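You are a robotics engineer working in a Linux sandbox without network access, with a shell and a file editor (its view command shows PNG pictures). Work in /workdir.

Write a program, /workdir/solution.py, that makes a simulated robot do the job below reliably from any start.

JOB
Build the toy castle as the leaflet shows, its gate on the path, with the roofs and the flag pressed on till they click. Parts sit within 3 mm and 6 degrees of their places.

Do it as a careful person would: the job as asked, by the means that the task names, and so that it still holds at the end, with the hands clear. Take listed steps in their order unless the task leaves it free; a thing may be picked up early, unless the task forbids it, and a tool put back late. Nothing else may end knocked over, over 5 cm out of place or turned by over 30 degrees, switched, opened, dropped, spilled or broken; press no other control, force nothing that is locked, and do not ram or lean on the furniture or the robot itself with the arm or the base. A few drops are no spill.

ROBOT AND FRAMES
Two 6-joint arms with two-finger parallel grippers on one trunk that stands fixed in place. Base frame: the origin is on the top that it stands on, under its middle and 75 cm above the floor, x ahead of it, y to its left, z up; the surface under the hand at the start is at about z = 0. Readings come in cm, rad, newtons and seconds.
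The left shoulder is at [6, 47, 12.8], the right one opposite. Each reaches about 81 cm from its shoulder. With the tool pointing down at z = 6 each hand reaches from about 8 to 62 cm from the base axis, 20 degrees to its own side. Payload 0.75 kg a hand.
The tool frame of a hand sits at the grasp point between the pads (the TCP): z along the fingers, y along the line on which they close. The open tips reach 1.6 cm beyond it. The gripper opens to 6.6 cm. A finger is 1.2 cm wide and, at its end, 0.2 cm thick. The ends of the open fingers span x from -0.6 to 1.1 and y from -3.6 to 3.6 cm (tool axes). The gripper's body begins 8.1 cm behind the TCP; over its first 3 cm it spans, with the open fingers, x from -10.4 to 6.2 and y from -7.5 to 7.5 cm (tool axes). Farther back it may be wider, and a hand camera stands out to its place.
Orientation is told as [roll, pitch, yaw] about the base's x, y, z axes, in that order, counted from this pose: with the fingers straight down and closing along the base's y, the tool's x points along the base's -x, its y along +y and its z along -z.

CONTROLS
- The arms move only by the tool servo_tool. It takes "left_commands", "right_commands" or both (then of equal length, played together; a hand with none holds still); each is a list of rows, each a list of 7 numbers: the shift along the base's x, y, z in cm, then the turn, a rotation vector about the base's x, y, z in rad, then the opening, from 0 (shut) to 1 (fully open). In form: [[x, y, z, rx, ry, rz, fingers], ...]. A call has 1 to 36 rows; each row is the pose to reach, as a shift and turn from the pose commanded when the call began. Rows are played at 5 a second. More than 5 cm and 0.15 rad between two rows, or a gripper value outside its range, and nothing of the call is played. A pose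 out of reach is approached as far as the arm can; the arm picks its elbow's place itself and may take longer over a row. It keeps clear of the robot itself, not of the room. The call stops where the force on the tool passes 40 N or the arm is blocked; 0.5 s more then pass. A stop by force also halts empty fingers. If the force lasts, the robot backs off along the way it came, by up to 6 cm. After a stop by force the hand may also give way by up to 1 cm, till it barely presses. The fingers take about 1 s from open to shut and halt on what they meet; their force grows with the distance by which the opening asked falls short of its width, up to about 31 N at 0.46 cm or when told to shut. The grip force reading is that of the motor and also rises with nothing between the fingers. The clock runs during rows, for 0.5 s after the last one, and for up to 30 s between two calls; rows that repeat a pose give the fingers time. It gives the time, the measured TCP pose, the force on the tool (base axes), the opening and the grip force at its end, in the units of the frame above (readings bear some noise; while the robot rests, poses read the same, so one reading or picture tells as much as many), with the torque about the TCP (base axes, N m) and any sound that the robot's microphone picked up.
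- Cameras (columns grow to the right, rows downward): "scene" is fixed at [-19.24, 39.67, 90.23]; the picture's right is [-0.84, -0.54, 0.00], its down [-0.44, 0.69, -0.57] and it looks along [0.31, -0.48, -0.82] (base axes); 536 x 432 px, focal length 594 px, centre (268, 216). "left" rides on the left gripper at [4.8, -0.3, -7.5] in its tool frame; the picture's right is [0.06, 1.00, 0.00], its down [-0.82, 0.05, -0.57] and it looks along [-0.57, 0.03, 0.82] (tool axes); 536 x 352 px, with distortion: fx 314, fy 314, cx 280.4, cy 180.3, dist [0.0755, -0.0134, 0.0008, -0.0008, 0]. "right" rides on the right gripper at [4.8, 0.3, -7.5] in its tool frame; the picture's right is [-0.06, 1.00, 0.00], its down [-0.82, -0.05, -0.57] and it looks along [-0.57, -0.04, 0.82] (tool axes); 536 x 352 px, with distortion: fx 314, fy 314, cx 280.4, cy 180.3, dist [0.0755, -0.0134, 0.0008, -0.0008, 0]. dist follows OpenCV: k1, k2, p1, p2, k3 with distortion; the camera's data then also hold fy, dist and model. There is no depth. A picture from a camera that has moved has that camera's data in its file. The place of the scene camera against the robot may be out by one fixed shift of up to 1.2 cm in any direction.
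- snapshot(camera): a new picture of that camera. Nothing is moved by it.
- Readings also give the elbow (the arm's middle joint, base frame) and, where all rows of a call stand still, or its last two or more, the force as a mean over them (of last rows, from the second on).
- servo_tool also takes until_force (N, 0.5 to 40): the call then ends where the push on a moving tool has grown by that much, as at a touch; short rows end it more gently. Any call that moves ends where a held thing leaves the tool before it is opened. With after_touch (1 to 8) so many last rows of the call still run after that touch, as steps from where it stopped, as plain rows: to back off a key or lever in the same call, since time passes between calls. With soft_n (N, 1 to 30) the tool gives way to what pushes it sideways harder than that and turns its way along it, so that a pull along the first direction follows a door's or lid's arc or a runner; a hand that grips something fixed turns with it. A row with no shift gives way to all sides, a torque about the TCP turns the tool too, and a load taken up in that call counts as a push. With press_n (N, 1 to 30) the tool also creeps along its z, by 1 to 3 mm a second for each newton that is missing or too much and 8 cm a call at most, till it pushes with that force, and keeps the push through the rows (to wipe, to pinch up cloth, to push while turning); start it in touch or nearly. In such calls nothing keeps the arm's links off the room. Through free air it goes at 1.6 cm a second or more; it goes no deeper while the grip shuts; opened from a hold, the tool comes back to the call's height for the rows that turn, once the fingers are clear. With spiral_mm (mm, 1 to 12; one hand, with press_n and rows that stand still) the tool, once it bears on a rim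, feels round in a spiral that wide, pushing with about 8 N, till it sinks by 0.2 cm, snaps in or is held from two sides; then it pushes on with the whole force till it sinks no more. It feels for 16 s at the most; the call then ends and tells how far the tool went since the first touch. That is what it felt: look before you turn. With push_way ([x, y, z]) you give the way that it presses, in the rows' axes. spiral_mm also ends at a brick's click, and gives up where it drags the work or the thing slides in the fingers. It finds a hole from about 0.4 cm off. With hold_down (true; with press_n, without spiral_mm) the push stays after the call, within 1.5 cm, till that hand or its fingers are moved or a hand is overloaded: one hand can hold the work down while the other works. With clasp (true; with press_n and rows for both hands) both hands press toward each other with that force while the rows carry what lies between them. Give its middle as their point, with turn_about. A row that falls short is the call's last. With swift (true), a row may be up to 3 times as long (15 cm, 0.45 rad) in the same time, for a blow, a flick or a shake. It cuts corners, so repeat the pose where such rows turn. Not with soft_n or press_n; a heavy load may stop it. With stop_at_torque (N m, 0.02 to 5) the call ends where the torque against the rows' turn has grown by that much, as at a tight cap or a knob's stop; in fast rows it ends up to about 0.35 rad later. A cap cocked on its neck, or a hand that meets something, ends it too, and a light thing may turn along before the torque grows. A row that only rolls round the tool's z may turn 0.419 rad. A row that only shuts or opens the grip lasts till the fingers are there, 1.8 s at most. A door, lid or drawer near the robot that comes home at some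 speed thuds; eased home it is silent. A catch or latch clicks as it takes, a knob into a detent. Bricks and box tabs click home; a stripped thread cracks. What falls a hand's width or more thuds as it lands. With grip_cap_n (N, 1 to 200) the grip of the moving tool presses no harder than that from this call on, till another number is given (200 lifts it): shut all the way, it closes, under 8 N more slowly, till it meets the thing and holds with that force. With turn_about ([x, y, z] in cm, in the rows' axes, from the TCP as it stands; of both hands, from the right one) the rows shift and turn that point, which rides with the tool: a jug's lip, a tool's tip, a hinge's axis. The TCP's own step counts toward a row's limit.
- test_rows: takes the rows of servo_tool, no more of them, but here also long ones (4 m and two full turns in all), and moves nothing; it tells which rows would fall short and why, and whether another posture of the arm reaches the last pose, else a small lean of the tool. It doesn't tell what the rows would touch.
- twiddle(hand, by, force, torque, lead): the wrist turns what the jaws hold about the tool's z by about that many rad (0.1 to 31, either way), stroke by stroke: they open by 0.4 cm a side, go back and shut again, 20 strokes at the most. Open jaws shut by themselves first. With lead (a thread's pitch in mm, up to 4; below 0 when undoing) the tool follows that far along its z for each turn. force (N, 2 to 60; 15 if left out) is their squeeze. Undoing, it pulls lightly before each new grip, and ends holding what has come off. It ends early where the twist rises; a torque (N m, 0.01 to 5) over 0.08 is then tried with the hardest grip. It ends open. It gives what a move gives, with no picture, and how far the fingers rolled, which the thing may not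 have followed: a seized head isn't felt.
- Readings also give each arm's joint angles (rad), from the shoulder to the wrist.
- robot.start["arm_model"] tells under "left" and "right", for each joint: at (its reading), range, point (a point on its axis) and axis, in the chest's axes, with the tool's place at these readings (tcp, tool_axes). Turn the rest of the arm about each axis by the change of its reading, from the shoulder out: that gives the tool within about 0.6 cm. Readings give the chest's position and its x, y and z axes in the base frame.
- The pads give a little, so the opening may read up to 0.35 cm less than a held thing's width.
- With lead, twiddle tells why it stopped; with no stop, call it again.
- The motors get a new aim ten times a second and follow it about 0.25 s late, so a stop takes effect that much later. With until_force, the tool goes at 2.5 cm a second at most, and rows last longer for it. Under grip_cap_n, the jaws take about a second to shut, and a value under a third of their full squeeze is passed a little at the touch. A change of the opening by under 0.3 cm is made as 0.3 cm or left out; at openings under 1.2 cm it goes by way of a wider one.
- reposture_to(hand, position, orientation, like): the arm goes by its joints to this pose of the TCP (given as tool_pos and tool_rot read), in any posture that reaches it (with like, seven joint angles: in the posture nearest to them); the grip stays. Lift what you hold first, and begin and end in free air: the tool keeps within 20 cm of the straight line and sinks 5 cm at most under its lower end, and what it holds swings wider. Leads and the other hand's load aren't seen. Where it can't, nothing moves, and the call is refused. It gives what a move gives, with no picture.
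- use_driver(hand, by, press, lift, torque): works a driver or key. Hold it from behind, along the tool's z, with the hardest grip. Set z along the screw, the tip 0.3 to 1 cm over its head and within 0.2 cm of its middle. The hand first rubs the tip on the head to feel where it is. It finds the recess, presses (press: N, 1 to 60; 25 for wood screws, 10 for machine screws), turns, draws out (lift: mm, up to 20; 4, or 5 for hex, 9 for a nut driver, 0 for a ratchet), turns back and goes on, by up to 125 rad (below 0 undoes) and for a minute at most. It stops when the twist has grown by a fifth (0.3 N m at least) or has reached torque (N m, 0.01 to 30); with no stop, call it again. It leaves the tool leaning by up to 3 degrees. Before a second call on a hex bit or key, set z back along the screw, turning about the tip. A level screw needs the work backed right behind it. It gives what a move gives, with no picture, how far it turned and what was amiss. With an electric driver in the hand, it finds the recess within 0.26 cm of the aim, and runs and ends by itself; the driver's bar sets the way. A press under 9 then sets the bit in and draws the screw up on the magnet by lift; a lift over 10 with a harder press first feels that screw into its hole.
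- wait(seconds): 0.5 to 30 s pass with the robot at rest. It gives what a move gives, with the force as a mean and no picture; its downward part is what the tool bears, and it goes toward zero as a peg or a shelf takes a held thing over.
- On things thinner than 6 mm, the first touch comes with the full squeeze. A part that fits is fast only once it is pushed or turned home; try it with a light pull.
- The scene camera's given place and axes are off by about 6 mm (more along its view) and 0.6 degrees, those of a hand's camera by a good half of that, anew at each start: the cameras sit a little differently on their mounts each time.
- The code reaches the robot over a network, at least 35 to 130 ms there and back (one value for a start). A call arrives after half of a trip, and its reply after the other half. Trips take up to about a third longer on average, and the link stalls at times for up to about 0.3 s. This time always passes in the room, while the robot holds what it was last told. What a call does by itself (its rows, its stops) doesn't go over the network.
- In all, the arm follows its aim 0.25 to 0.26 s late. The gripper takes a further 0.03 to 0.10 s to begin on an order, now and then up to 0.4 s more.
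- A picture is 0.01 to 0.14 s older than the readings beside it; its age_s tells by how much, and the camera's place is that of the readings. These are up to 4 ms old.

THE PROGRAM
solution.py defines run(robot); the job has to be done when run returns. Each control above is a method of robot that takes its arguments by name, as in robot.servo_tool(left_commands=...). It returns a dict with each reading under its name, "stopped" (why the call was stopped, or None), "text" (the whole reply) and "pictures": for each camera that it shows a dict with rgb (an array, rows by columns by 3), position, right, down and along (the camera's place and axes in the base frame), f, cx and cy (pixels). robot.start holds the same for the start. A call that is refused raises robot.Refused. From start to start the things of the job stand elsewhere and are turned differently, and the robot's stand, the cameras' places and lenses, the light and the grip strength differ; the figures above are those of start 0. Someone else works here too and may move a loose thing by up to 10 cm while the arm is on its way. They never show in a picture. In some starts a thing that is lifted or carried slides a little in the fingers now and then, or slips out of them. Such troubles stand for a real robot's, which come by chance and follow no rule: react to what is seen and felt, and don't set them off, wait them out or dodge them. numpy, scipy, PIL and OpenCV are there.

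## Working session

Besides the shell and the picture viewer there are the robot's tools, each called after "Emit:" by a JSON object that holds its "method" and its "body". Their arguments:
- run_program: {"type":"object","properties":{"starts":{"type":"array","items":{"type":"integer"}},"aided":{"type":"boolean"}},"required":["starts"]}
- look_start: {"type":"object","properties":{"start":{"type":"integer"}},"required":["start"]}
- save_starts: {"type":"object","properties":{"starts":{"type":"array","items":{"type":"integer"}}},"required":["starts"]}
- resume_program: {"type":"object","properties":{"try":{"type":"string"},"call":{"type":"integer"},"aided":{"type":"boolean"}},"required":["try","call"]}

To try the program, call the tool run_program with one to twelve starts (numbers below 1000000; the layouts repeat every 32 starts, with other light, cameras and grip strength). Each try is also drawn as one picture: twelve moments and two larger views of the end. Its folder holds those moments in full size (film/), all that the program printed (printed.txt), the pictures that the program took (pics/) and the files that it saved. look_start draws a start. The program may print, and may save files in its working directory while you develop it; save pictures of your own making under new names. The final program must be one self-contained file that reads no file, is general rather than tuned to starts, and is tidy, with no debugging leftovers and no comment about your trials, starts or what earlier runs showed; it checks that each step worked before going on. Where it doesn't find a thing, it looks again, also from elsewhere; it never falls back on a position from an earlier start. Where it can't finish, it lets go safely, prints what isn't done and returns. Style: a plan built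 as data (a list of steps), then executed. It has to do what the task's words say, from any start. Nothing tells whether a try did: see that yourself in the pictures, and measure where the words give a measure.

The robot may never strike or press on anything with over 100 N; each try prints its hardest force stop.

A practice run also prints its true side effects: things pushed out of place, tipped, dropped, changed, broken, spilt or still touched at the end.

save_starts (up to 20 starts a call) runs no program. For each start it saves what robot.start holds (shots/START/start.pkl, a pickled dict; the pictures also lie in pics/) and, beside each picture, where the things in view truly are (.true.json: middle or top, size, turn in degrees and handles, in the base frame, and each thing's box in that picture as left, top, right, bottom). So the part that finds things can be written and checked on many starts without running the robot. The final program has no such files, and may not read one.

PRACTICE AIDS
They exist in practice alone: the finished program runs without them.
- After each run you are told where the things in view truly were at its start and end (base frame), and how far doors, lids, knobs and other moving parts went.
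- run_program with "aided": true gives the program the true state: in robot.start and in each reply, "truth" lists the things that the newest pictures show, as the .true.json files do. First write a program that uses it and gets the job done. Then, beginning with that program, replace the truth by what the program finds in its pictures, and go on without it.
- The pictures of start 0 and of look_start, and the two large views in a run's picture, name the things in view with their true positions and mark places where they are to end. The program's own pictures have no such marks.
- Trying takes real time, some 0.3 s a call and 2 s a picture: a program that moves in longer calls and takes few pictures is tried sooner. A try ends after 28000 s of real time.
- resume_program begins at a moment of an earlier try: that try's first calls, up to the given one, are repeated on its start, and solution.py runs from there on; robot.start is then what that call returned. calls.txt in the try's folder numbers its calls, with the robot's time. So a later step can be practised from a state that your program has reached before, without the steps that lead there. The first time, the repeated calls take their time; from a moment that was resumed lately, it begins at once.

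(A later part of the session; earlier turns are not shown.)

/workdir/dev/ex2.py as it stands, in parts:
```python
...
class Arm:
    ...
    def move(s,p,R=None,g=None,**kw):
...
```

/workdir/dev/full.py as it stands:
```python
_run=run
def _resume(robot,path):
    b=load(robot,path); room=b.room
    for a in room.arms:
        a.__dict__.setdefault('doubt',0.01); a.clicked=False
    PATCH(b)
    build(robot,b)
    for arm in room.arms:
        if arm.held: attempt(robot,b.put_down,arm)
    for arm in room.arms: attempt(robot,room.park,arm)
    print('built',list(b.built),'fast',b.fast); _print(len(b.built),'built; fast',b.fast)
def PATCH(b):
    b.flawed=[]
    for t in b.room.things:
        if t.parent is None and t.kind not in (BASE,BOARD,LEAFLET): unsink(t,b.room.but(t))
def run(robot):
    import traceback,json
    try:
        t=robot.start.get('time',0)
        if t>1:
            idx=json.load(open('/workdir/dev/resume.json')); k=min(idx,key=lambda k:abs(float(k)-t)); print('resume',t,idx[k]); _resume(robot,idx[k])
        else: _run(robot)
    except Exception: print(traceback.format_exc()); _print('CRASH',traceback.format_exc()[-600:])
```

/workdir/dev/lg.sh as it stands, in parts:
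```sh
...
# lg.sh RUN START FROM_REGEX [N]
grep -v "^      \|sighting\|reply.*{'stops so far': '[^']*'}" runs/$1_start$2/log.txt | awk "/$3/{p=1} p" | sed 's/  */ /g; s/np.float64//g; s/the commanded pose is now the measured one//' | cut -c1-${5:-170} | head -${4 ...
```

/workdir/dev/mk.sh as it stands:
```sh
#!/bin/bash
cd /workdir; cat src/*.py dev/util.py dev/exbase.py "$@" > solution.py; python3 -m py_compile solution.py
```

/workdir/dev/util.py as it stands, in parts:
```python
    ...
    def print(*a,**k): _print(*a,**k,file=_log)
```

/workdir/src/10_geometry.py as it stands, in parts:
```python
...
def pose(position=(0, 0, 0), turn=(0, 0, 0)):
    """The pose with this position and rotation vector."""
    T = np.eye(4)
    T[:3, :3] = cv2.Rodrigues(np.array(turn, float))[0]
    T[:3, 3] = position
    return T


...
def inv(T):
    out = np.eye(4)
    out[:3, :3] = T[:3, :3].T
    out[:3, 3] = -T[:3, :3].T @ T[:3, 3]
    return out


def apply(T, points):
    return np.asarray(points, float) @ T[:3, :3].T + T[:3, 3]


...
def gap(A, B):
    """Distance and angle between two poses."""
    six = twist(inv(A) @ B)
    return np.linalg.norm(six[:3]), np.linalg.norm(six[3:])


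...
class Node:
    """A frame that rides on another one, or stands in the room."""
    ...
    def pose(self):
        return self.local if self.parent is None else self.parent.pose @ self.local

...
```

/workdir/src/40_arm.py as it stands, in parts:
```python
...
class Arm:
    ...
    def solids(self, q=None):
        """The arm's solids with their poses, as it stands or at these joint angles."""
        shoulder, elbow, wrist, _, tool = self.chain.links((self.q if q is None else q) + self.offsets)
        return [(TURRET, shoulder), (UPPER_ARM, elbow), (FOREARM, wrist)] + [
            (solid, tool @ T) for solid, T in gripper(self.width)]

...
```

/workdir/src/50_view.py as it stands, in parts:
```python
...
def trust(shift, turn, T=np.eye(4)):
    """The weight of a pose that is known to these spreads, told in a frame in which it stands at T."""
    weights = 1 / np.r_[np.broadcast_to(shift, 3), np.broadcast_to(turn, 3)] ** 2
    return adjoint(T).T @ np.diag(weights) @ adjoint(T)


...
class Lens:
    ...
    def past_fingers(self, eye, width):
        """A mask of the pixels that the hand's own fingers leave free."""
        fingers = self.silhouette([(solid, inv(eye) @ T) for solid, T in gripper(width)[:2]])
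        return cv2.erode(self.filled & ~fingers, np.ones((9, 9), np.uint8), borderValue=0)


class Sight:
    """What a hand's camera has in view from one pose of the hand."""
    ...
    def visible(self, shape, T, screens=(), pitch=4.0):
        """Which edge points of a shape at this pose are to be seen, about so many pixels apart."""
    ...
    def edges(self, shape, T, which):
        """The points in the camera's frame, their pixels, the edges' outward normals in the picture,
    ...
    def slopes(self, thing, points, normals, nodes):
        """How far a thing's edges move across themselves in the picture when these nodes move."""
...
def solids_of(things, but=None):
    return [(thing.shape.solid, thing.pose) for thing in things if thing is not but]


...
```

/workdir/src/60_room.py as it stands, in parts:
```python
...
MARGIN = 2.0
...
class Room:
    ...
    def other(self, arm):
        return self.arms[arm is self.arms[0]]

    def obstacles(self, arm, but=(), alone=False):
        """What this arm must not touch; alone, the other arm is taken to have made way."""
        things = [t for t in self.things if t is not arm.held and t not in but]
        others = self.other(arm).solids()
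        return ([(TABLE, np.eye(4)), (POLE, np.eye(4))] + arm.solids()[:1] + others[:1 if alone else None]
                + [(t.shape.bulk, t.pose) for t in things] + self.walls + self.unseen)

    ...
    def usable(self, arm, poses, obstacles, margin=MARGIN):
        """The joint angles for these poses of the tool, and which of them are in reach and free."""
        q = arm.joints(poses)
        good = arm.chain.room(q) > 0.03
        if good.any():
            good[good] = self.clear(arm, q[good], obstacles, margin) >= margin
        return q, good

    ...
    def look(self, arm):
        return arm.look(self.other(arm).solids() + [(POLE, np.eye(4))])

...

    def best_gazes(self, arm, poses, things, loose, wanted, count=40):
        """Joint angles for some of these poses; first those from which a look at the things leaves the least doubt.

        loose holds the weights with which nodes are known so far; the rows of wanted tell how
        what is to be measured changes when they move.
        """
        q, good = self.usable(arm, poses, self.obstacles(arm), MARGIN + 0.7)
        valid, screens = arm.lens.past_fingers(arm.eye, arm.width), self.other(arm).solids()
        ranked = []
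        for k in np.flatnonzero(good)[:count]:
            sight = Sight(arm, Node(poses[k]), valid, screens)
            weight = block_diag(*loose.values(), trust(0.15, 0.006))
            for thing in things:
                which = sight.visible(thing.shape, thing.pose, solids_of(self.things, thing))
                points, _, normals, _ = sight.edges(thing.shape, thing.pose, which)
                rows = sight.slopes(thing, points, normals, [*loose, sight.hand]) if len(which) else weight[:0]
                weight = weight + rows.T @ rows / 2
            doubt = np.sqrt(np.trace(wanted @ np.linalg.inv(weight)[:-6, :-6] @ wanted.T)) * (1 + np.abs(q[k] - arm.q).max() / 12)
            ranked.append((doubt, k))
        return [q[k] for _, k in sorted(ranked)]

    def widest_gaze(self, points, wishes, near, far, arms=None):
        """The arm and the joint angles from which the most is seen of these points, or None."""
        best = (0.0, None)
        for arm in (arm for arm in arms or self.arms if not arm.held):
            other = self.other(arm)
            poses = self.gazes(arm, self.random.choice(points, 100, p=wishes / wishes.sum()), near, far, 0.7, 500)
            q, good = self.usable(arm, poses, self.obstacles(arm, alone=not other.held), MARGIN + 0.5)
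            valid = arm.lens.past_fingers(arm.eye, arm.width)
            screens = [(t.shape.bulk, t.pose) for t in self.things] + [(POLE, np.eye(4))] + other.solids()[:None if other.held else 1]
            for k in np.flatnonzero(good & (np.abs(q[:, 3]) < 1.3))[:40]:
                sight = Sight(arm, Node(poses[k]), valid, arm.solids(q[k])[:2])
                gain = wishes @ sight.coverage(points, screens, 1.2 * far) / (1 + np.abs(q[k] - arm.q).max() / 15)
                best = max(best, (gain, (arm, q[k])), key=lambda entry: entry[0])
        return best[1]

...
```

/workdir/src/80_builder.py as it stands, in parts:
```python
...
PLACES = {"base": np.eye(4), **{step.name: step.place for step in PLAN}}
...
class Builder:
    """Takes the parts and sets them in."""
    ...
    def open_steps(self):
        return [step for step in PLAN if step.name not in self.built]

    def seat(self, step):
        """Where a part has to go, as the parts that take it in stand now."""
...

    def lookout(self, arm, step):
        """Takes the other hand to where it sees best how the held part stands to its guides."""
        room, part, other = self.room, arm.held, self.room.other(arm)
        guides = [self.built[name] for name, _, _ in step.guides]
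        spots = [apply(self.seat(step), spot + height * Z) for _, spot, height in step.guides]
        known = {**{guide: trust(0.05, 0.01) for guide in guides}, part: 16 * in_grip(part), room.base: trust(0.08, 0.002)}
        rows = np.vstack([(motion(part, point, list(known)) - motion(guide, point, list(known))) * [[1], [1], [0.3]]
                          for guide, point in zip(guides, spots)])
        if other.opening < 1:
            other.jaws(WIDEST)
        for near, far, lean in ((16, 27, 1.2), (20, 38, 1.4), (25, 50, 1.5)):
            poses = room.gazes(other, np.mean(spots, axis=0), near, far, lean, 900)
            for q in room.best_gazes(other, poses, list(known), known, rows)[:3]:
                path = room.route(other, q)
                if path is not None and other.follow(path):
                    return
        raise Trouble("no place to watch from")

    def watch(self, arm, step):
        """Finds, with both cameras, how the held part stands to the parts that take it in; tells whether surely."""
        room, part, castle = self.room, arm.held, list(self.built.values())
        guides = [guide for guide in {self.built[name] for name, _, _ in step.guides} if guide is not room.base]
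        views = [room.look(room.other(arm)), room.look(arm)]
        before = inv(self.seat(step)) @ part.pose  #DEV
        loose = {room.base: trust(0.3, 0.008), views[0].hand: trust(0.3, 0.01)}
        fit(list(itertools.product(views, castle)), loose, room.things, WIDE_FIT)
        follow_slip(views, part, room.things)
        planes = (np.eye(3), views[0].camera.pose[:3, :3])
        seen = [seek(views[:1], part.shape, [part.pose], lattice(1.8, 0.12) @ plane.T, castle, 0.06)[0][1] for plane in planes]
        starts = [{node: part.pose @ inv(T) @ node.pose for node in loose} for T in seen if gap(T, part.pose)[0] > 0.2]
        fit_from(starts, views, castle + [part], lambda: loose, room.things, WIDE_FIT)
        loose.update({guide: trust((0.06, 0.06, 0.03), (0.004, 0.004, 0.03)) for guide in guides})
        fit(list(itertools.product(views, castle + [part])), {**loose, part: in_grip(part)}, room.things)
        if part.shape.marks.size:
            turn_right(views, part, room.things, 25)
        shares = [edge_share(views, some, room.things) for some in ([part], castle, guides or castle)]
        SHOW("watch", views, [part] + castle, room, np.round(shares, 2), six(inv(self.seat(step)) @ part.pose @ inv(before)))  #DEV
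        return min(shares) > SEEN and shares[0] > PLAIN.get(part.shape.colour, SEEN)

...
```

View /workdir/view/a.png

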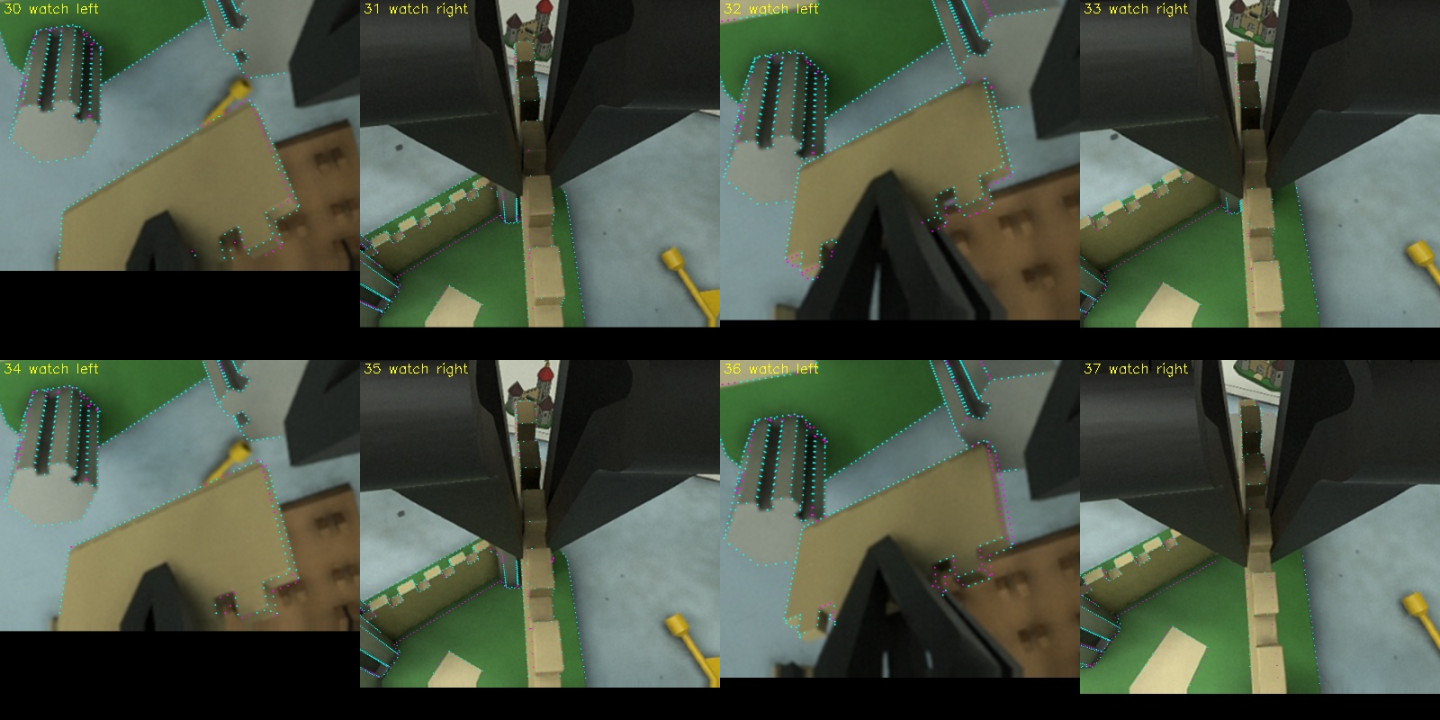

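```bash
cd /workdir && sed -n '484,512p' runs/031_start190/log.txt | sed 's/  */ /g; s/np.float64//g' | cut -c1-170; echo; sed -n '428,442p' runs/031_start183/log.txt | grep -v "^      " | sed 's/  */ /g; s/np.float64//g' | cut -c1-170; grep -l "left the tool" runs/0[23]*/log.txt
```

```text
 0.8 3.3 z 12.0 b 3.5 P 4.3/ 4.7 [-2. -8. -5.]
 0.7 3.1 z 11.9 b 4.2 P 4.5/ 4.7 [-3. -9. -4.]
 0.3 3.1 z 10.9 b 4.1 P 5.8/ 5.8 [-3. -9. -2.]
 0.3 2.9 z 10.4 b 4.5 P 5.1/ 5.8 [ -3. -10. -1.]
 0.1 2.9 z 10.1 b 5.2 P 5.8/ 5.8 [ -3. -10. -1.]
 -0.2 2.8 z 9.3 b 5.3 P 5.3/ 5.8 [ -3. -10. -2.]
 -0.2 2.7 z 8.1 b 5.0 P 3.8/ 5.8 [-3. -7. -1.]
 -0.3 1.5 z 7.8 b 5.3 P 3.5/ 5.8 [-4. -9. -6.]
 -0.0 1.5 z 6.0 b 4.5 P 2.8/ 5.8 [-3. -7. -4.]
 0.1 1.3 z 5.1 b 4.4 P 3.1/ 5.8 [-3. -5. -2.]
 0.6 1.3 z 4.1 b 4.4 P 4.2/ 5.8 [-1. -6. -2.]
 0.8 1.1 z 3.9 b 5.0 P 4.2/ 5.8 [-2. -6. -0.]
 0.1 -0.2 z 2.9 b 4.6 P 5.3/ 5.8 [ -3. -10. -2.]
 -0.8 -0.3 z 2.0 b 4.6 P 6.1/ 6.1 [-3. -7. -7.]
 -0.7 0.3 z 0.2 b 4.0 P 4.9/ 6.1 [-3. -5. -9.]
 0.1 0.2 z 2.2 b 0.2 P 4.2/ 6.1 [-3. -7. -7.]
 0.2 0.2 z 1.9 b 1.2 P 5.8/ 6.1 [-4. -7. -7.]
 0.8 -0.1 z 0.6 b 1.3 P 4.4/ 6.1 [-5. -7. -8.]
 0.6 -0.1 z 0.2 b 1.9 P 10.6/ 6.1 [-5. -8. -8.]
 reply left 751.9 {'stopped in row 1 (left hand)': 'the force on the tool passed its limit at 42 N (the readings are from after the stop); the commanded pose is now the m
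 gripped 5.15 5.2 [ 0. -0.06 -0.02 0.37 0.24 0.56] 2.9
 put 1.2 0.0
 [64] t763 watch [0.72 0.85 0.9 ] [-0.01 -0.11 -0.13 -0.56 -0.06 -0.39]
 -0.9 0.0 z 4.1 b 1.5 P 4.7/ 4.7 [-1. 5. 0.]
 -0.3 -0.3 z 1.8 b 2.0 P 5.5/ 5.5 [-1. 5. 0.]
 -0.5 0.3 z -2.0 b 0.6 P 3.9/ 5.5 [ 1. 4. -1.]
 -0.2 -0.4 z 4.7 b 0.4 P 4.6/ 5.5 [-1. 4. -0.]
 -0.3 0.4 z 3.3 b 0.3 P 4.8/ 5.5 [ 2. 4. -3.]
 -0.1 0.5 z 2.1 b 0.4 P 2.6/ 5.5 [ 4. 4. -3.]

 sunk 0.11 False
 [58] t652 seated portcullis 0.81 0.13 [-0.09 -0.08 0.09 -0.74 -0.12 -0.1 ]
SAVED 7 t 651.9 cpu 50 things 14
===== left roof pick left 2.1 [ 0.29 0.5 1.69 83.33 -144.33 10.97]
 [60] t660 spot 0.66 0.74 [ 0.01 0.03 -0.01 -0.19 0.07 -0.01]
 [61] t663 spot 0.0 0.0 [-0.01 0.01 -0. 0. 0.01 0.09]
Setback: the dark roof is not where it was
 stand base 0.88 [ 0.13 -0.05 0.02 0.13 -0.02 -0.03]
 note [34. 20.] 0.77 lead inf dark roof [34.24 19.41 -0.02 0.5 0.3 67.6 ] views 3
SAVED 8 t 677.6 cpu 53 things 14
===== left roof pick left 2.1 [ 0.58 -0. 1.69 -0. -165. -0. ]
 [62] t682 spot 0.59 0.7 [-0.02 -0.02 -0.03 0.17 0.1 0.01]
 [63] t685 spot 0.47 0.63 [-0.01 -0.01 -0.02 0.1 0.29 -0.02]
runs/020_start4/log.txt
runs/026_start79/log.txt
runs/026_start81/log.txt
```

```bash
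cd /workdir && sed -n 60,319p src/50_view.py | cut -c1-170
```

```text
    """What a hand's camera has in view from one pose of the hand."""

    def __init__(self, arm, hand, valid, screens):
        self.arm, self.hand, self.valid, self.screens = arm, hand, valid, screens
        self.lens, self.camera = arm.lens, Node(arm.eye, hand)

    def shows(self, pixels):
        return self.lens.pick(self.valid, pixels) > 0

    def pixels(self, points):
        return self.lens.project(apply(inv(self.camera.pose), points))

    def rays(self, pixels):
        flat = (np.asarray(pixels, float) - self.lens.centre) / self.lens.f
        return unit(np.concatenate([flat, np.ones_like(flat[..., :1])], axis=-1)) @ self.camera.pose[:3, :3].T

    def unhidden(self, points, screens):
        """Tells for points in the room whether the camera sees them past these solids."""
        camera = self.camera.pose
        seen = apply(inv(camera), points)
        free = (seen[:, 2] > 1) & self.shows(self.lens.project(seen))
        for solid, T in self.screens + screens:
            back = inv(T)
            free[free] = ~solid.hides(apply(back, camera[:3, 3]), apply(back, points[free]), 0.0)
        return free

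    def coverage(self, points, screens, reach):
        """For points on the table, how well a part standing there would be seen, from 0 to 1."""
        plain = np.mean([self.unhidden(points + step, screens) for step in (2.5 * X, 2.5 * Y, 6 * Z, -1.8 * (X + Y))], axis=0)
        return plain ** 3 * np.minimum(reach / np.linalg.norm(points - self.camera.pose[:3, 3], axis=1), 1) ** 4

    def visible(self, shape, T, screens=(), pitch=4.0):
        """Which edge points of a shape at this pose are to be seen, about so many pixels apart."""
        eye = apply(inv(T), self.camera.pose[:3, 3])
        toward = unit(eye - shape.points)
        one, other = (toward * shape.one).sum(1), (toward * shape.other).sum(1)
        keep = (np.maximum(one, other) > 0) & (~shape.rounded | (one * other < 0))
        keep &= np.abs((toward * shape.ways).sum(1)) < 0.98
        apart = shape.spacing * self.lens.f / np.linalg.norm(eye - shape.solid.middle)
        keep &= np.arange(len(keep)) % max(1, int(pitch / apart + 0.5)) == 0
        keep[keep] = self.unhidden(apply(T, shape.points[keep]), list(screens))
        keep[keep] = ~shape.solid.hides(eye, shape.points[keep])
        return np.flatnonzero(keep)

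    def edges(self, shape, T, which):
        """The points in the camera's frame, their pixels, the edges' outward normals in the picture,
        and which of them are outline."""
        T = inv(self.camera.pose) @ T
        points = apply(T, shape.points[which])
        ways, one, other = (vectors[which] @ T[:3, :3].T for vectors in (shape.ways, shape.one, shape.other))
        out = cross(points, ways)
        out *= np.where((out * (one + other)).sum(1, keepdims=True) < 0, -1, 1)
        outline = (points * one).sum(1) * (points * other).sum(1) < 0
        return points, self.lens.project(points), unit(out[:, :2]), outline

    def slopes(self, thing, points, normals, nodes):
        """How far a thing's edges move across themselves in the picture when these nodes move."""
        depth = points[:, 2:]
        slope = np.hstack([normals, -(normals * points[:, :2]).sum(1, keepdims=True) / depth]) * self.lens.f / depth
        rows = np.zeros((len(points), len(nodes), 6))
        for sign, end in ((1, thing), (-1, self.camera)):
            for node in end.lineage():
                if node in nodes:
                    T = inv(node.pose) @ self.camera.pose
                    push = sign * slope @ T[:3, :3].T
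                    rows[:, nodes.index(node)] += np.hstack([push, cross(apply(T, points), push)])
        return rows.reshape(len(points), -1)


class View(Sight):
    """A picture of a hand's camera."""

    def __init__(self, picture, arm, screens):
        super().__init__(arm, arm.hand, arm.lens.past_fingers(arm.eye, arm.width), screens)
        self.q, self.tints = arm.q, {}
        self.rgb = cv2.remap(picture["rgb"], *self.lens.maps, cv2.INTER_CUBIC, borderMode=cv2.BORDER_REPLICATE)

    def renew(self):
        """Takes up the arm's latest calibration."""
        self.hand.local, self.camera.local = self.arm.tool(self.q), self.arm.eye

    @cached_property
    def smooth(self):
        return cv2.GaussianBlur(self.rgb.astype(np.float32), (0, 0), 0.6)

    @cached_property
    def grain(self):
        return max(1.5, float(np.median(np.linalg.norm(self.smooth[::4, 2::4] - self.smooth[::4, :-2:4], axis=2))))

    @cached_property
    def bits(self):
        return colour_bits(self.rgb, self.arm.white)

    def tinted(self, *colours):
        """A mask of the pixels that may have one of these colours."""
        return (self.bits & sum(1 << k for k, tint in enumerate(TINTS) if tint[0] in colours) > 0).astype(np.uint8)

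    def away_from(self, colour):
        """For each pixel, how many pixels off the nearest one of this colour is."""
        if colour not in self.tints:
            self.tints[colour] = np.minimum(cv2.distanceTransform(1 - self.tinted(colour), cv2.DIST_L2, 3), 255).astype(np.uint8)
        return self.tints[colour]

    def nearest_edge(self, pixels, normals, outline, colour, blur):
        """How far along each normal the likeliest edge of a thing of this colour lies, and its weight."""
        reach = int(2.5 * blur + 3)
        steps = np.arange(-reach, reach + 1.0)
        across = pixels[:, None] + steps[:, None] * normals[:, None]
        profile = 0
        for aside in (-1.5, 0, 1.5):
            at = (across + aside * (normals[:, None, ::-1] * (1, -1))).astype(np.float32)
            profile = profile + cv2.remap(self.smooth, at, None, cv2.INTER_LINEAR, borderMode=cv2.BORDER_REPLICATE) / 3
        slope = np.linalg.norm(profile[:, 2:] - profile[:, :-2], axis=2)
        before, peak, after = slope[:, :-2], slope[:, 1:-1], slope[:, 2:]
        off = steps[2:-2] + np.clip(0.5 * (before - after) / np.minimum(before - 2 * peak + after, -1e-6), -0.5, 0.5)
        peak = peak * (peak >= before) * (peak > after) * (peak > 1.7 * self.grain) * self.shows(across[:, 2:-2])
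        away = self.lens.pick(self.away_from(colour), across)
        inner, outer = away[:, :-4], away[:, 4:]
        own = np.array([1.0, 0.6, 0.15, 0.03])[np.minimum(np.where(outline[:, None], inner, np.minimum(inner, outer)), 3)]
        merit = np.minimum(peak, 40) ** 0.5 * own * (1 - 0.5 * (outer == 0) * outline[:, None])
        best = (merit * np.exp(-0.3 * (off / blur) ** 2)).argmax(axis=1)[:, None]
        off, peak, own = (np.take_along_axis(values, best, 1)[:, 0] for values in (off, peak, own))
        return off, np.minimum(peak / 24, 1) * own

    def agreement(self, thing, things):
        """In how many cells of the picture the thing's edges are found, and in how many they should be."""
        which = self.visible(thing.shape, thing.pose, solids_of(things, thing), 1.0)
        if len(which) == 0:
            return np.zeros(2)
        _, pixels, normals, outline = self.edges(thing.shape, thing.pose, which)
        off, strength = self.nearest_edge(pixels, normals, outline, thing.shape.colour, 0.8)
        cells, crowd = np.unique(np.round(pixels / 3) @ (1, 1000), return_inverse=True, return_counts=True)[1:]
        return np.array([(np.minimum(4 * strength, 1) * (np.abs(off) < 1.3) / crowd[cells]).sum(), len(crowd)])

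    def darkness(self, thing, things):
        """For each of a thing's marks that is in plain view, how much darker it is than the face beside it."""
        marks = thing.pose @ thing.shape.marks
        facing = (unit(self.camera.pose[:3, 3] - marks[:, :3, 3]) * marks[:, :3, 0]).sum(1) > 0.35
        points = marks[facing, None, :3, 3] + np.array([[-0.8], [0.8], [-0.2], [0], [0.2]]) * marks[facing, None, :3, 1]
        points = points[self.unhidden(points.reshape(-1, 3), solids_of(things, thing)).reshape(-1, 5).all(axis=1)]
        light = self.lens.pick(self.smooth, self.pixels(points)).sum(axis=-1) + 1
        return 1 - light[:, 2:].min(axis=1) / light[:, :2].mean(axis=1)

    def covered(self, solids):
        """A mask of the pixels in which these solids of the room lie."""
        back = inv(self.camera.pose)
        return self.lens.silhouette([(solid, back @ T) for solid, T in solids])

    def open_toward(self, point, things):
        """A mask of the pixels in which none of these things can hide what is about this point."""
        eye = self.camera.pose[:3, 3]
        nearer = [thing for thing in things if thing.shape.hides and np.linalg.norm(
            apply(thing.pose, thing.shape.solid.middle) - eye) < np.linalg.norm(point - eye) + 1]
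        return self.valid & ~self.covered(self.screens + [(thing.shape.bulk, thing.pose) for thing in nearer])

    def scan(self, shape, T, shifts, free, slack):
        """For a shape shifted from this pose by each of these shifts: how many points of its body have its
        colour and how many are in free pixels; then the same for points just outside that lack it."""
        there, moves = inv(self.camera.pose) @ T, (shifts @ self.camera.pose[:3, :3])[:, None]
        pixel = np.linalg.norm(apply(there, shape.solid.middle)) / self.lens.f
        halo = shape.halo(inv(there)[:3, 3], 1.2 * slack + 2 * pixel)
        body, halo = (self.lens.indices(self.lens.project(apply(there, points) + moves))[::-1]
                      for points in (shape.body, halo))
        away = self.away_from(shape.colour)
        near = np.clip(1 - away[body] / (1 + 2 * slack / pixel), 0, 1)
        return np.array([near * free[body], free[body]]).sum(2), np.array([(away[halo] > 0) * free[halo], free[halo]]).sum(2)


def lattice(reach, step):
    """Level shifts within a circle."""
    line = np.arange(-int(reach / step), int(reach / step) + 1) * step
    shifts = np.array([(x, y, 0) for x in line for y in line])
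    return shifts[np.linalg.norm(shifts, axis=1) <= reach]


def solids_of(things, but=None):
    return [(thing.shape.solid, thing.pose) for thing in things if thing is not but]


def turned_about(T, point, turn):
    """The pose turned by this rotation vector about a point of the room."""
    return shifted(pose(turn=turn) @ shifted(T, -point), point)


def seek(views, shape, poses, shifts, things, slack, each=1):
    """Each of these poses with so many distinct shifts at which the shape covers its colour best, and how well.

    The best comes first.
    """
    point = apply(poses[0], shape.solid.middle)
    masks, found = [view.open_toward(point, things) for view in views], []
    for T in poses:
        counts = np.sum([view.scan(shape, T, shifts, free, slack) for view, free in zip(views, masks)], axis=0)
        scores = np.prod([good / (seen + 0.05 * seen.max() + 2) for good, seen in counts], axis=0)
        for _ in range(each):
            best = scores.argmax()
            found.append((scores[best], shifted(T, shifts[best])))
            scores[np.linalg.norm(shifts - shifts[best], axis=1) < 0.55] = 0
    return sorted(found, key=lambda entry: -entry[0])


def motion(thing, point, nodes):
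    """How a point of the room that rides on the thing moves when these nodes move."""
    rows = np.zeros((3, len(nodes), 6))
    for node in thing.lineage():
        if node in nodes:
            rows[:, nodes.index(node)] = adjoint(shifted(node.pose, -point))[:3]
    return rows.reshape(3, -1)


def fit(pairs, loose, things=(), blurs=(3, 2, 1.4, 1, 0.7)):
    """Moves the loose nodes, each held by its weight, until each pair's thing lies on the edges of its view.

    Gives the weight with which the nodes are then known.
    """
    nodes = list(loose)
    began = [inv(node.local) for node in nodes]
    prior = block_diag(*loose.values())
    for stage, blur in enumerate(blurs):
        if stage % 2 == 0:
            seen = [view.visible(thing.shape, thing.pose, solids_of(things, thing)) for view, thing in pairs]
        for _ in range(2):
            weight = prior.copy()
            pull = -prior @ np.concatenate([twist(T @ node.local) for T, node in zip(began, nodes)])
            for (view, thing), which in zip(pairs, seen):
                if len(which) < 4:
                    continue
                points, pixels, normals, outline = view.edges(thing.shape, thing.pose, which)
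                off, strength = view.nearest_edge(pixels, normals, outline, thing.shape.colour, blur)
                rows = view.slopes(thing, points, normals, nodes)
                share = strength / (1 + (off / blur) ** 2) ** 2 / (2 * blur ** 2)
                weight += rows.T @ (rows * share[:, None])
                pull += rows.T @ (share * off)
            for node, step in zip(nodes, np.linalg.solve(weight, pull).reshape(-1, 6)):
                node.local = node.local @ untwist(step)
    return weight


def edge_share(views, some, things):
    """The share of some things' edges that the views show where they are thought to be."""
    hits, count = sum(view.agreement(thing, things) for view in views for thing in some)
    return hits / (count + 10)


def fit_from(starts, views, some, weigh, things, blurs):
    """Fits some things as they stand and from other starts, and keeps the outcome that the views bear out best.

    Each start gives poses for some of the loose nodes; weigh gives the loose nodes with their weights.
    """
    pairs, began, outcomes = list(itertools.product(views, some)), {node: node.local for node in weigh()}, []
    for start in [{}, *starts]:
        for node, local in began.items():
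            node.local = local
        for node, T in start.items():
            node.put(T, node.parent)
        fit(pairs, weigh(), things, blurs)
        score = sum(view.agreement(thing, things) for view, thing in pairs) @ (1.0, -0.6)
        outcomes.append((score + 8 * (not start), [node.local for node in began]))
    for node, local in zip(began, max(outcomes, key=lambda outcome: outcome[0])[1]):
        node.local = local
```

```bash
cd /workdir && cat dev/rs.py; sed -n 1,19p dev/exbase.py | cut -c1-200; sed -n 27,49p dev/exbase.py | cut -c1-200; grep -n "SAVED\|=====" runs/031_start182/log.txt | cut -c1-80 | head -30
```

```text
import sys,re,json,os
f='/workdir/dev/resume.json'; idx=json.load(open(f)) if os.path.exists(f) else {}
for spec in sys.argv[1:]:
    run,st,n=spec.split('/'); d=f'/workdir/runs/{run}_start{st}'
    t=float(re.search(rf'SAVED {n} t (\S+)',open(d+'/log.txt').read())[1])
    calls=[l.split() for l in open(d+'/calls.txt')]
    c=min((l for l in calls if l[-1]!='snapshot'),key=lambda l:abs(float(l[1])-t))
    idx[str(t)]=f'{d}/s{n}.pkl'; print(f'{run}_start{st}',c,t)
json.dump(idx,open(f,'w'))
NM={'castle base':BASE,'short tower':SHORT_TOWER,'tall tower':TALL_TOWER,'castle wall':WALL,'gate wall':GATE,'portcullis':PORTCULLIS,'tower roof':DARK_ROOF,'slotted board':BOARD,'toy flag':FLAG,'leafl
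def from_truth(room,truth):
    for t in truth:
        if t['name'] not in NM: continue
        T=truth_pose(t); k=NM[t['name']]
        if k in(FLAG,GATE) and t['tilt']>60:
            T=placed(*t['centre'],t['yaw']*DEG)@pose(turn=(PI/2,0,0))@pose(-k.shape.solid.middle); T[2,3]=.64 if k is FLAG else .8
        room.things.append(Thing(k,T))
    room.base=[t for t in room.things if t.kind is BASE][0]
def truth_of(st):
    import glob,json; out=[]
    for f in glob.glob(f'/workdir/shots/{st}/pics/*.true.json'):
        for t in json.load(open(f))['things']:
            if not any(t['name']==u['name'] and t['centre']==u['centre'] for u in out): out.append(t)
    return out
def _mod():
    import types; m=types.ModuleType('<run_path>'); m.__dict__.update(globals()); sys.modules['<run_path>']=m
KEYS={'arm_model','head pan, tilt','stopped','text','time','chest position','chest axes','pictures','truth','stops so far'}|{s+k for s in('left','right') for k in('_tool_pos','_tool_rot','_wrist_force
def extra(r): return {k:v for k,v in r.items() if k not in KEYS and k!='stops so far' and 'mean force' not in k and 'allow' not in k and v is not None} or ''
        cv2.imwrite(f'im{len(IMS):03d}.jpg',im); IMS.append(0)
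def NOTE(F,point,f):
    t=f.thing; print(f'  note {point[:2].round(0)} {f.merit:.2f} lead {f.lead:.0f}',t and t.kind.name,t and six(t.pose),'views',len(F.views))
KN={k.name:k for k in list(NM.values())+[RED_ROOF]}
class P(pickle.Pickler):
    def persistent_id(self,o):
        if isinstance(o,Kind): return ('k',o.name)
        if isinstance(o,Shape): return ('s',[k.name for k in KN.values() if k.shape is o][0])
        if o is self.robot: return ('r',0)
class U(pickle.Unpickler):
    def persistent_load(self,p): return KN[p[1]] if p[0]=='k' else KN[p[1]].shape if p[0]=='s' else self.robot
    def find_class(self,m,n): return globals()[n] if m in('<run_path>','__main__') else super().find_class(m,n)
def save(b,name,robot=None):
    _mod(); p=P(open(name,'wb')); p.robot=robot or b.room.robot; p.dump(b)
View.__getstate__=lambda s:{k:v for k,v in s.__dict__.items() if k in('arm','hand','valid','screens','lens','camera','q','rgb','truth','tag','time')}
View.__setstate__=lambda s,d:s.__dict__.update(d,tints={})
def load(robot,name):
    u=U(open(name,'rb')); u.robot=robot; return u.load()

NKEEP=[0]
def KEEP(b):
    room=b.room; print('SAVED',NKEEP[0],'t',max(a.reply['time'] for a in room.arms),'cpu',round(time.process_time()),'things',len(room.things))
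    keep=b.finder.views; b.finder.views=[]; save(b,f's{NKEEP[0]}.pkl'); b.finder.views=keep; NKEEP[0]+=1
33:SAVED 0 t 162.0 cpu 21 things 14
34:===== tall tower pick left 0.8 [  -0.22   -0.39    9.51 -148.44  -85.7   -19.
81:SAVED 1 t 229.8 cpu 26 things 14
82:===== left tower pick left 1.2 [ -0.22   0.39   6.91 148.44 -85.7   19.54]
120:SAVED 2 t 298.0 cpu 29 things 14
121:===== right tower pick left 1.6 [   0.62   -0.      6.77   -0.   -150.     -
165:SAVED 3 t 363.4 cpu 32 things 14
166:===== left wall pick right 1.2 [ -0.25   0.     4.5  180.     0.     0.  ]
248:SAVED 4 t 460.4 cpu 37 things 14
249:===== right wall pick right 0.8 [  0.25   0.     4.5    0.   180.     0.  ]
417:SAVED 5 t 708.5 cpu 62 things 14
418:===== right wall pick right 0.8 [  0.25   0.     4.5    0.   180.     0.  ]
582:SAVED 6 t 896.5 cpu 83 things 14
583:===== gate pick right 15.0 [  -1.96   -0.06    5.59 -171.2    16.49   -0.26]
595:SAVED 7 t 942.4 cpu 90 things 14
596:===== gate pick right 17.0 [  1.73  -0.12   5.63   1.45 164.63  11.52]
694:SAVED 8 t 1096.9 cpu 100 things 14
695:===== portcullis pick right 4.1 [   0.      0.64    8.03  119.27 -119.27   1
766:SAVED 9 t 1189.2 cpu 112 things 14
767:===== left roof pick left 2.2 [   0.53   -0.      1.92 -173.87    0.     46.
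813:SAVED 10 t 1252.6 cpu 115 things 14
814:===== right roof pick left 2.6 [   0.31   -0.55    1.88  -83.33 -144.33  -10
856:SAVED 11 t 1313.3 cpu 119 things 14
857:===== red roof pick left 1.1 [   0.09   -0.      1.82 -178.46    0.     23.4
905:SAVED 12 t 1381.3 cpu 121 things 14
906:===== flag pick right 5.2 [  0.     1.37   2.31  80.18 -80.18  61.52]
951:SAVED 13 t 1446.1 cpu 126 things 14
```

```bash
cd /workdir && cp -r src dev/src_031 && python3 - <<'E'
p='src/60_room.py'
s=open(p).read()
a=s.index("    def best_gazes(self"); b=s.index("    def widest_gaze(self")
new='''    def best_gazes(self, arm, poses, loose, wanted, earlier, count=40):
        """Joint angles for some of these poses; first those from which one more look leaves the least doubt.

        loose holds the weights with which things were known before the earlier looks; the rows of wanted
        tell how what is to be measured changes when they move.
        """
        def gain(sight):
            weight = block_diag(np.zeros((6 * len(loose),) * 2), trust(0.15, 0.006))
            for thing in loose:
                which = sight.visible(thing.shape, thing.pose, solids_of(self.things, thing))
                points, _, normals, _ = sight.edges(thing.shape, thing.pose, which)
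                rows = sight.slopes(thing, points, normals, [*loose, sight.hand]) if len(which) else weight[:0]
                weight += rows.T @ rows / 2
            return weight[:-6, :-6] - weight[:-6, -6:] @ np.linalg.solve(weight[-6:, -6:], weight[-6:, :-6])

        def doubt(k):
            spread = np.linalg.inv(known + gain(Sight(arm, Node(poses[k]), valid, screens)))
            return np.sqrt(np.trace(wanted @ spread @ wanted.T)) * (1 + np.abs(q[k] - arm.q).max() / 12)

        q, good = self.usable(arm, poses, self.obstacles(arm), MARGIN + 0.7)
        valid, screens = arm.lens.past_fingers(arm.eye, arm.width), self.other(arm).solids()
        known = block_diag(*loose.values()) + sum(gain(view) for view in earlier)
        return q[sorted(np.flatnonzero(good)[:count], key=doubt)]

'''
open(p,'w').write(s[:a]+new+s[b:])
p='src/80_builder.py'
s=open(p).read()
s=s.replace("def lookout(self, arm, step):","def lookout(self, arm, step, earlier=()):")
s=s.replace("room.best_gazes(other, poses, list(known), known, rows)[:3]","room.best_gazes(other, poses, known, rows, earlier)[:3]")
s=s.replace("def watch(self, arm, step):","def watch(self, arm, step, earlier=()):")
s=s.replace("views = [room.look(room.other(arm)), room.look(arm)]\n        before","views = [room.look(room.other(arm)), *earlier, room.look(arm)]\n        before")
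s=s.replace("loose = {room.base: trust(0.3, 0.008), views[0].hand: trust(0.3, 0.01)}","loose = {room.base: trust(0.3, 0.008), **{view.hand: trust(0.3, 0.01) for view in views[:-1]}}")
open(p,'w').write(s)
E
cat > dev/ex50.py <<'E'
exec(open('/workdir/dev/full.py').read()) if 0 else None
_look=Builder.lookout; _watch=Builder.watch
def _offs(self,arm,step):
    part=arm.held; seat=self.seat(step); out=[]
    tw=min(part.kind.twins,key=lambda B:gap(seat@B,part.pose)[1])
    for name,spot,h in step.guides:
        g=apply(self.built[name].pose@inv(PLACES[name])@step.place,spot+h*Z); p=apply(part.pose@inv(tw),spot)
        out.append(seat[:3,:3].T@(p-g))
    return np.array(out)*10
FRESH=[False]
def lookout(self,arm,step,earlier=()):
    FRESH[0]=True; return _look(self,arm,step,earlier)
def watch(self,arm,step,earlier=()):
    ok=_watch(self,arm,step)
    if FRESH[0] and step.slides:
        room=self.room; res=[_offs(self,arm,step)]; E=[]
        keep={t:t.local for t in room.things}; q0=room.other(arm).q
        for n in range(3):
            E.append(room.look(room.other(arm))); _look(self,arm,step,E); _watch(self,arm,step,E); res.append(_offs(self,arm,step))
        print('MULTI',step.name,' | '.join(' '.join(str((r-res[-1])[g].round(1)) for g in range(2)) for r in res[:-1]))
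    FRESH[0]=False
    return ok
Builder.lookout=lookout; Builder.watch=watch
_go=Builder.go_on
def go_on(self):
    if self.open_steps()[0].number>5: return True
    return _go(self)
Builder.go_on=go_on
E
dev/mk.sh dev/full.py dev/ex50.py; python3 dev/rs.py 031/182/3 031/169/3 031/183/3 031/185/3; ls runs/027_start150/*.pkl | head -3
```

```text
031_start182 ['231', '363.4', 's', 'servo_tool'] 363.4
031_start169 ['272', '413.6', 's', 'servo_tool'] 413.6
031_start183 ['226', '320.4', 's', 'servo_tool'] 320.4
031_start185 ['229', '341.9', 's', 'servo_tool'] 341.9
runs/027_start150/s0.pkl
runs/027_start150/s1.pkl
runs/027_start150/s10.pkl
```

Emit:
{"method": "resume_program", "body": {"try": "031_start182", "call": 231}}

```text
start 182: the program ran to its end; ended at 988 s after 527 calls; force stops 0; side effects: none; picture: runs/032_start182/film.png
truly, at the start (base frame, cm): castle base middle [20.8, -1.8, 0.7], turned -100.0 degrees; short tower middle [39.6, 25.6, 3.9], turned 54.0 degrees; short tower middle [50.0, 28.4, 3.9], turned 134.0 degrees; tall tower middle [31.0, 24.2, 5.2], turned -14.0 degrees; castle wall middle [21.7, -29.1, 3.6], turned -84.0 degrees; castle wall middle [26.7, -28.6, 3.6], turned -84.0 degrees; gate wall middle [8.1, -33.2, 2.9], turned 137.0 degrees; tower roof middle [26.6, 31.5, 2.5], turned -1.0 degrees; tower roof middle [7.9, 14.7, 2.5], turned 103.0 degrees; tower roof middle [16.9, 20.8, 2.5], turned -45.0 degrees; toy flag middle [24.6, -17.2, 0.4], turned -47.0 degrees; leaflet middle [51.1, -8.7, 13.3], turned -92.0 degrees; slotted board middle [27.1, -32.5, 1.2], turned -84.0 degrees
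truly, at the end (base frame, cm): castle base middle [21.0, -1.8, 0.7], turned -99.0 degrees; short tower middle [16.5, 5.6, 4.4], turned -70.0 degrees; short tower middle [14.3, -7.3, 4.4], turned 51.0 degrees; tall tower middle [26.5, -2.7, 5.7], turned 169.0 degrees; castle wall middle [21.5, 1.5, 4.0], turned 141.0 degrees; castle wall middle [20.4, -5.0, 4.0], turned 21.0 degrees; gate wall middle [15.4, -0.8, 4.2], turned -99.0 degrees; portcullis middle [15.5, -0.8, 5.0], turned -99.0 degrees; tower roof middle [26.6, 31.5, 2.5], turned -1.0 degrees; tower roof middle [7.9, 14.7, 2.5], turned 103.0 degrees; tower roof middle [16.9, 20.8, 2.5], turned -45.0 degrees; toy flag middle [24.6, -17.2, 0.4], turned -47.0 degrees; slotted board middle [26.9, -32.6, 1.2], turned -84.0 degrees
8 built; fast []
```

Emit:
{"method": "resume_program", "body": {"try": "031_start169", "call": 272}}

```text
start 169: the program ran to its end; ended at 843 s after 390 calls; force stops 0; side effects: none; picture: runs/033_start169/film.png
truly, at the start (base frame, cm): castle base middle [29.9, -3.0, 0.7], turned -116.0 degrees; short tower middle [19.4, 43.9, 3.9], turned -80.0 degrees; short tower middle [11.8, 30.6, 3.9], turned 41.0 degrees; tall tower middle [56.1, 21.3, 5.2], turned -23.0 degrees; castle wall middle [21.9, -28.2, 3.6], turned -85.0 degrees; castle wall middle [26.9, -27.8, 3.6], turned -85.0 degrees; gate wall middle [22.3, -47.2, 0.9], turned -112.0 degrees; portcullis middle [31.6, -37.8, 4.6], turned -85.0 degrees; tower roof middle [28.4, 26.7, 2.5], turned 102.0 degrees; tower roof middle [8.1, 13.1, 2.5], turned -98.0 degrees; tower roof middle [37.9, 25.6, 2.5], turned 37.0 degrees; toy flag middle [46.3, -36.1, 0.4], turned -79.0 degrees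; slotted board middle [27.2, -31.6, 1.2], turned -85.0 degrees; leaflet middle [58.9, -8.5, 13.3], turned -86.0 degrees
truly, at the end (base frame, cm): castle base middle [30.2, -3.1, 0.7], turned -115.0 degrees; short tower middle [22.4, -6.7, 4.4], turned 35.0 degrees; short tower middle [27.8, 5.2, 4.4], turned -86.0 degrees; tall tower middle [35.3, -5.4, 5.7], turned 155.0 degrees; castle wall middle [31.5, -0.1, 4.0], turned -54.0 degrees; castle wall middle [28.9, -6.0, 4.0], turned 6.0 degrees; gate wall middle [25.0, -0.8, 4.2], turned 66.0 degrees; portcullis middle [25.0, -0.8, 5.0], turned -113.0 degrees; tower roof middle [8.1, 13.1, 2.5], turned -98.0 degrees; tower roof middle [37.9, 25.6, 2.5], turned 37.0 degrees; toy flag middle [46.3, -36.1, 0.4], turned -79.0 degrees; slotted board middle [27.1, -31.7, 1.2], turned -85.0 degrees
8 built; fast []
```

```bash
cd /workdir && ls runs | tail -3; for d in $(ls -d runs/03[23]*); do echo $d; grep "MULTI\|blocked\|Setback\|CRASH\|Error" $d/log.txt | sed 's/  */ /g; s/\[ /[/g' | cut -c1-200; done
```

```text
031_start190
032_start182
033_start169
runs/032_start182
MULTI left wall [0.1 -0.2 0. ] [-0.1 -0.2 1. ] | [-0. 0. 0.1] [-0.1 0.3 0.1] | [-0.1 0.2 -0.1] [-0.1 0.1 0. ]
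MULTI right wall [-1.1 -0.6 1. ] [-1.2 -1. 0.2] | [-0.1 -0.1 0.6] [-0.2 -0.1 0.3] | [0. 0.1 0.3] [0. 0. 0.2]
 blocked at 9.44
Setback: the fingers do not get round the gate
MULTI gate [6.1 -4.8 7.1] [6.1 -1.1 3.3] | [-0.2 -0.3 -1.9] [0.4 0.2 -1.1] | [-0.1 -0.2 -1.2] [0.3 0. -0.8]
MULTI portcullis [0.4 0.2 0.6] [0.4 0.2 0.3] | [0.3 0.1 0.5] [0.3 0.2 0.3] | [0.1 -0. 0.4] [0.1 0.1 0.4]
runs/033_start169
MULTI left wall [-0.4 0.5 0.8] [-0. 0.1 0.8] | [-0.1 0.8 0.1] [0. 0.3 0.3] | [-0.1 0.4 0.1] [0. 0.2 0.2]
MULTI right wall [0.7 0.8 2.1] [0.3 0.1 1.6] | [0.1 0.4 1.9] [-0.2 0.1 0.4] | [-0. -0.1 0.6] [-0.1 -0.2 0.2]
MULTI gate [-0.8 -0.5 0.6] [-0.9 -0.7 0.4] | [-0.4 -0.1 0.3] [-0.3 -0.1 0.4] | [-0.5 0. 0.1] [-0.3 0. 0.2]
MULTI portcullis [1.9 -1. 0.8] [1.9 -0.1 0.8] | [1.5 -0.9 0.5] [1.5 -0.1 0.4] | [1.4 -0.9 0.5] [1.4 -0.2 0.2]
```

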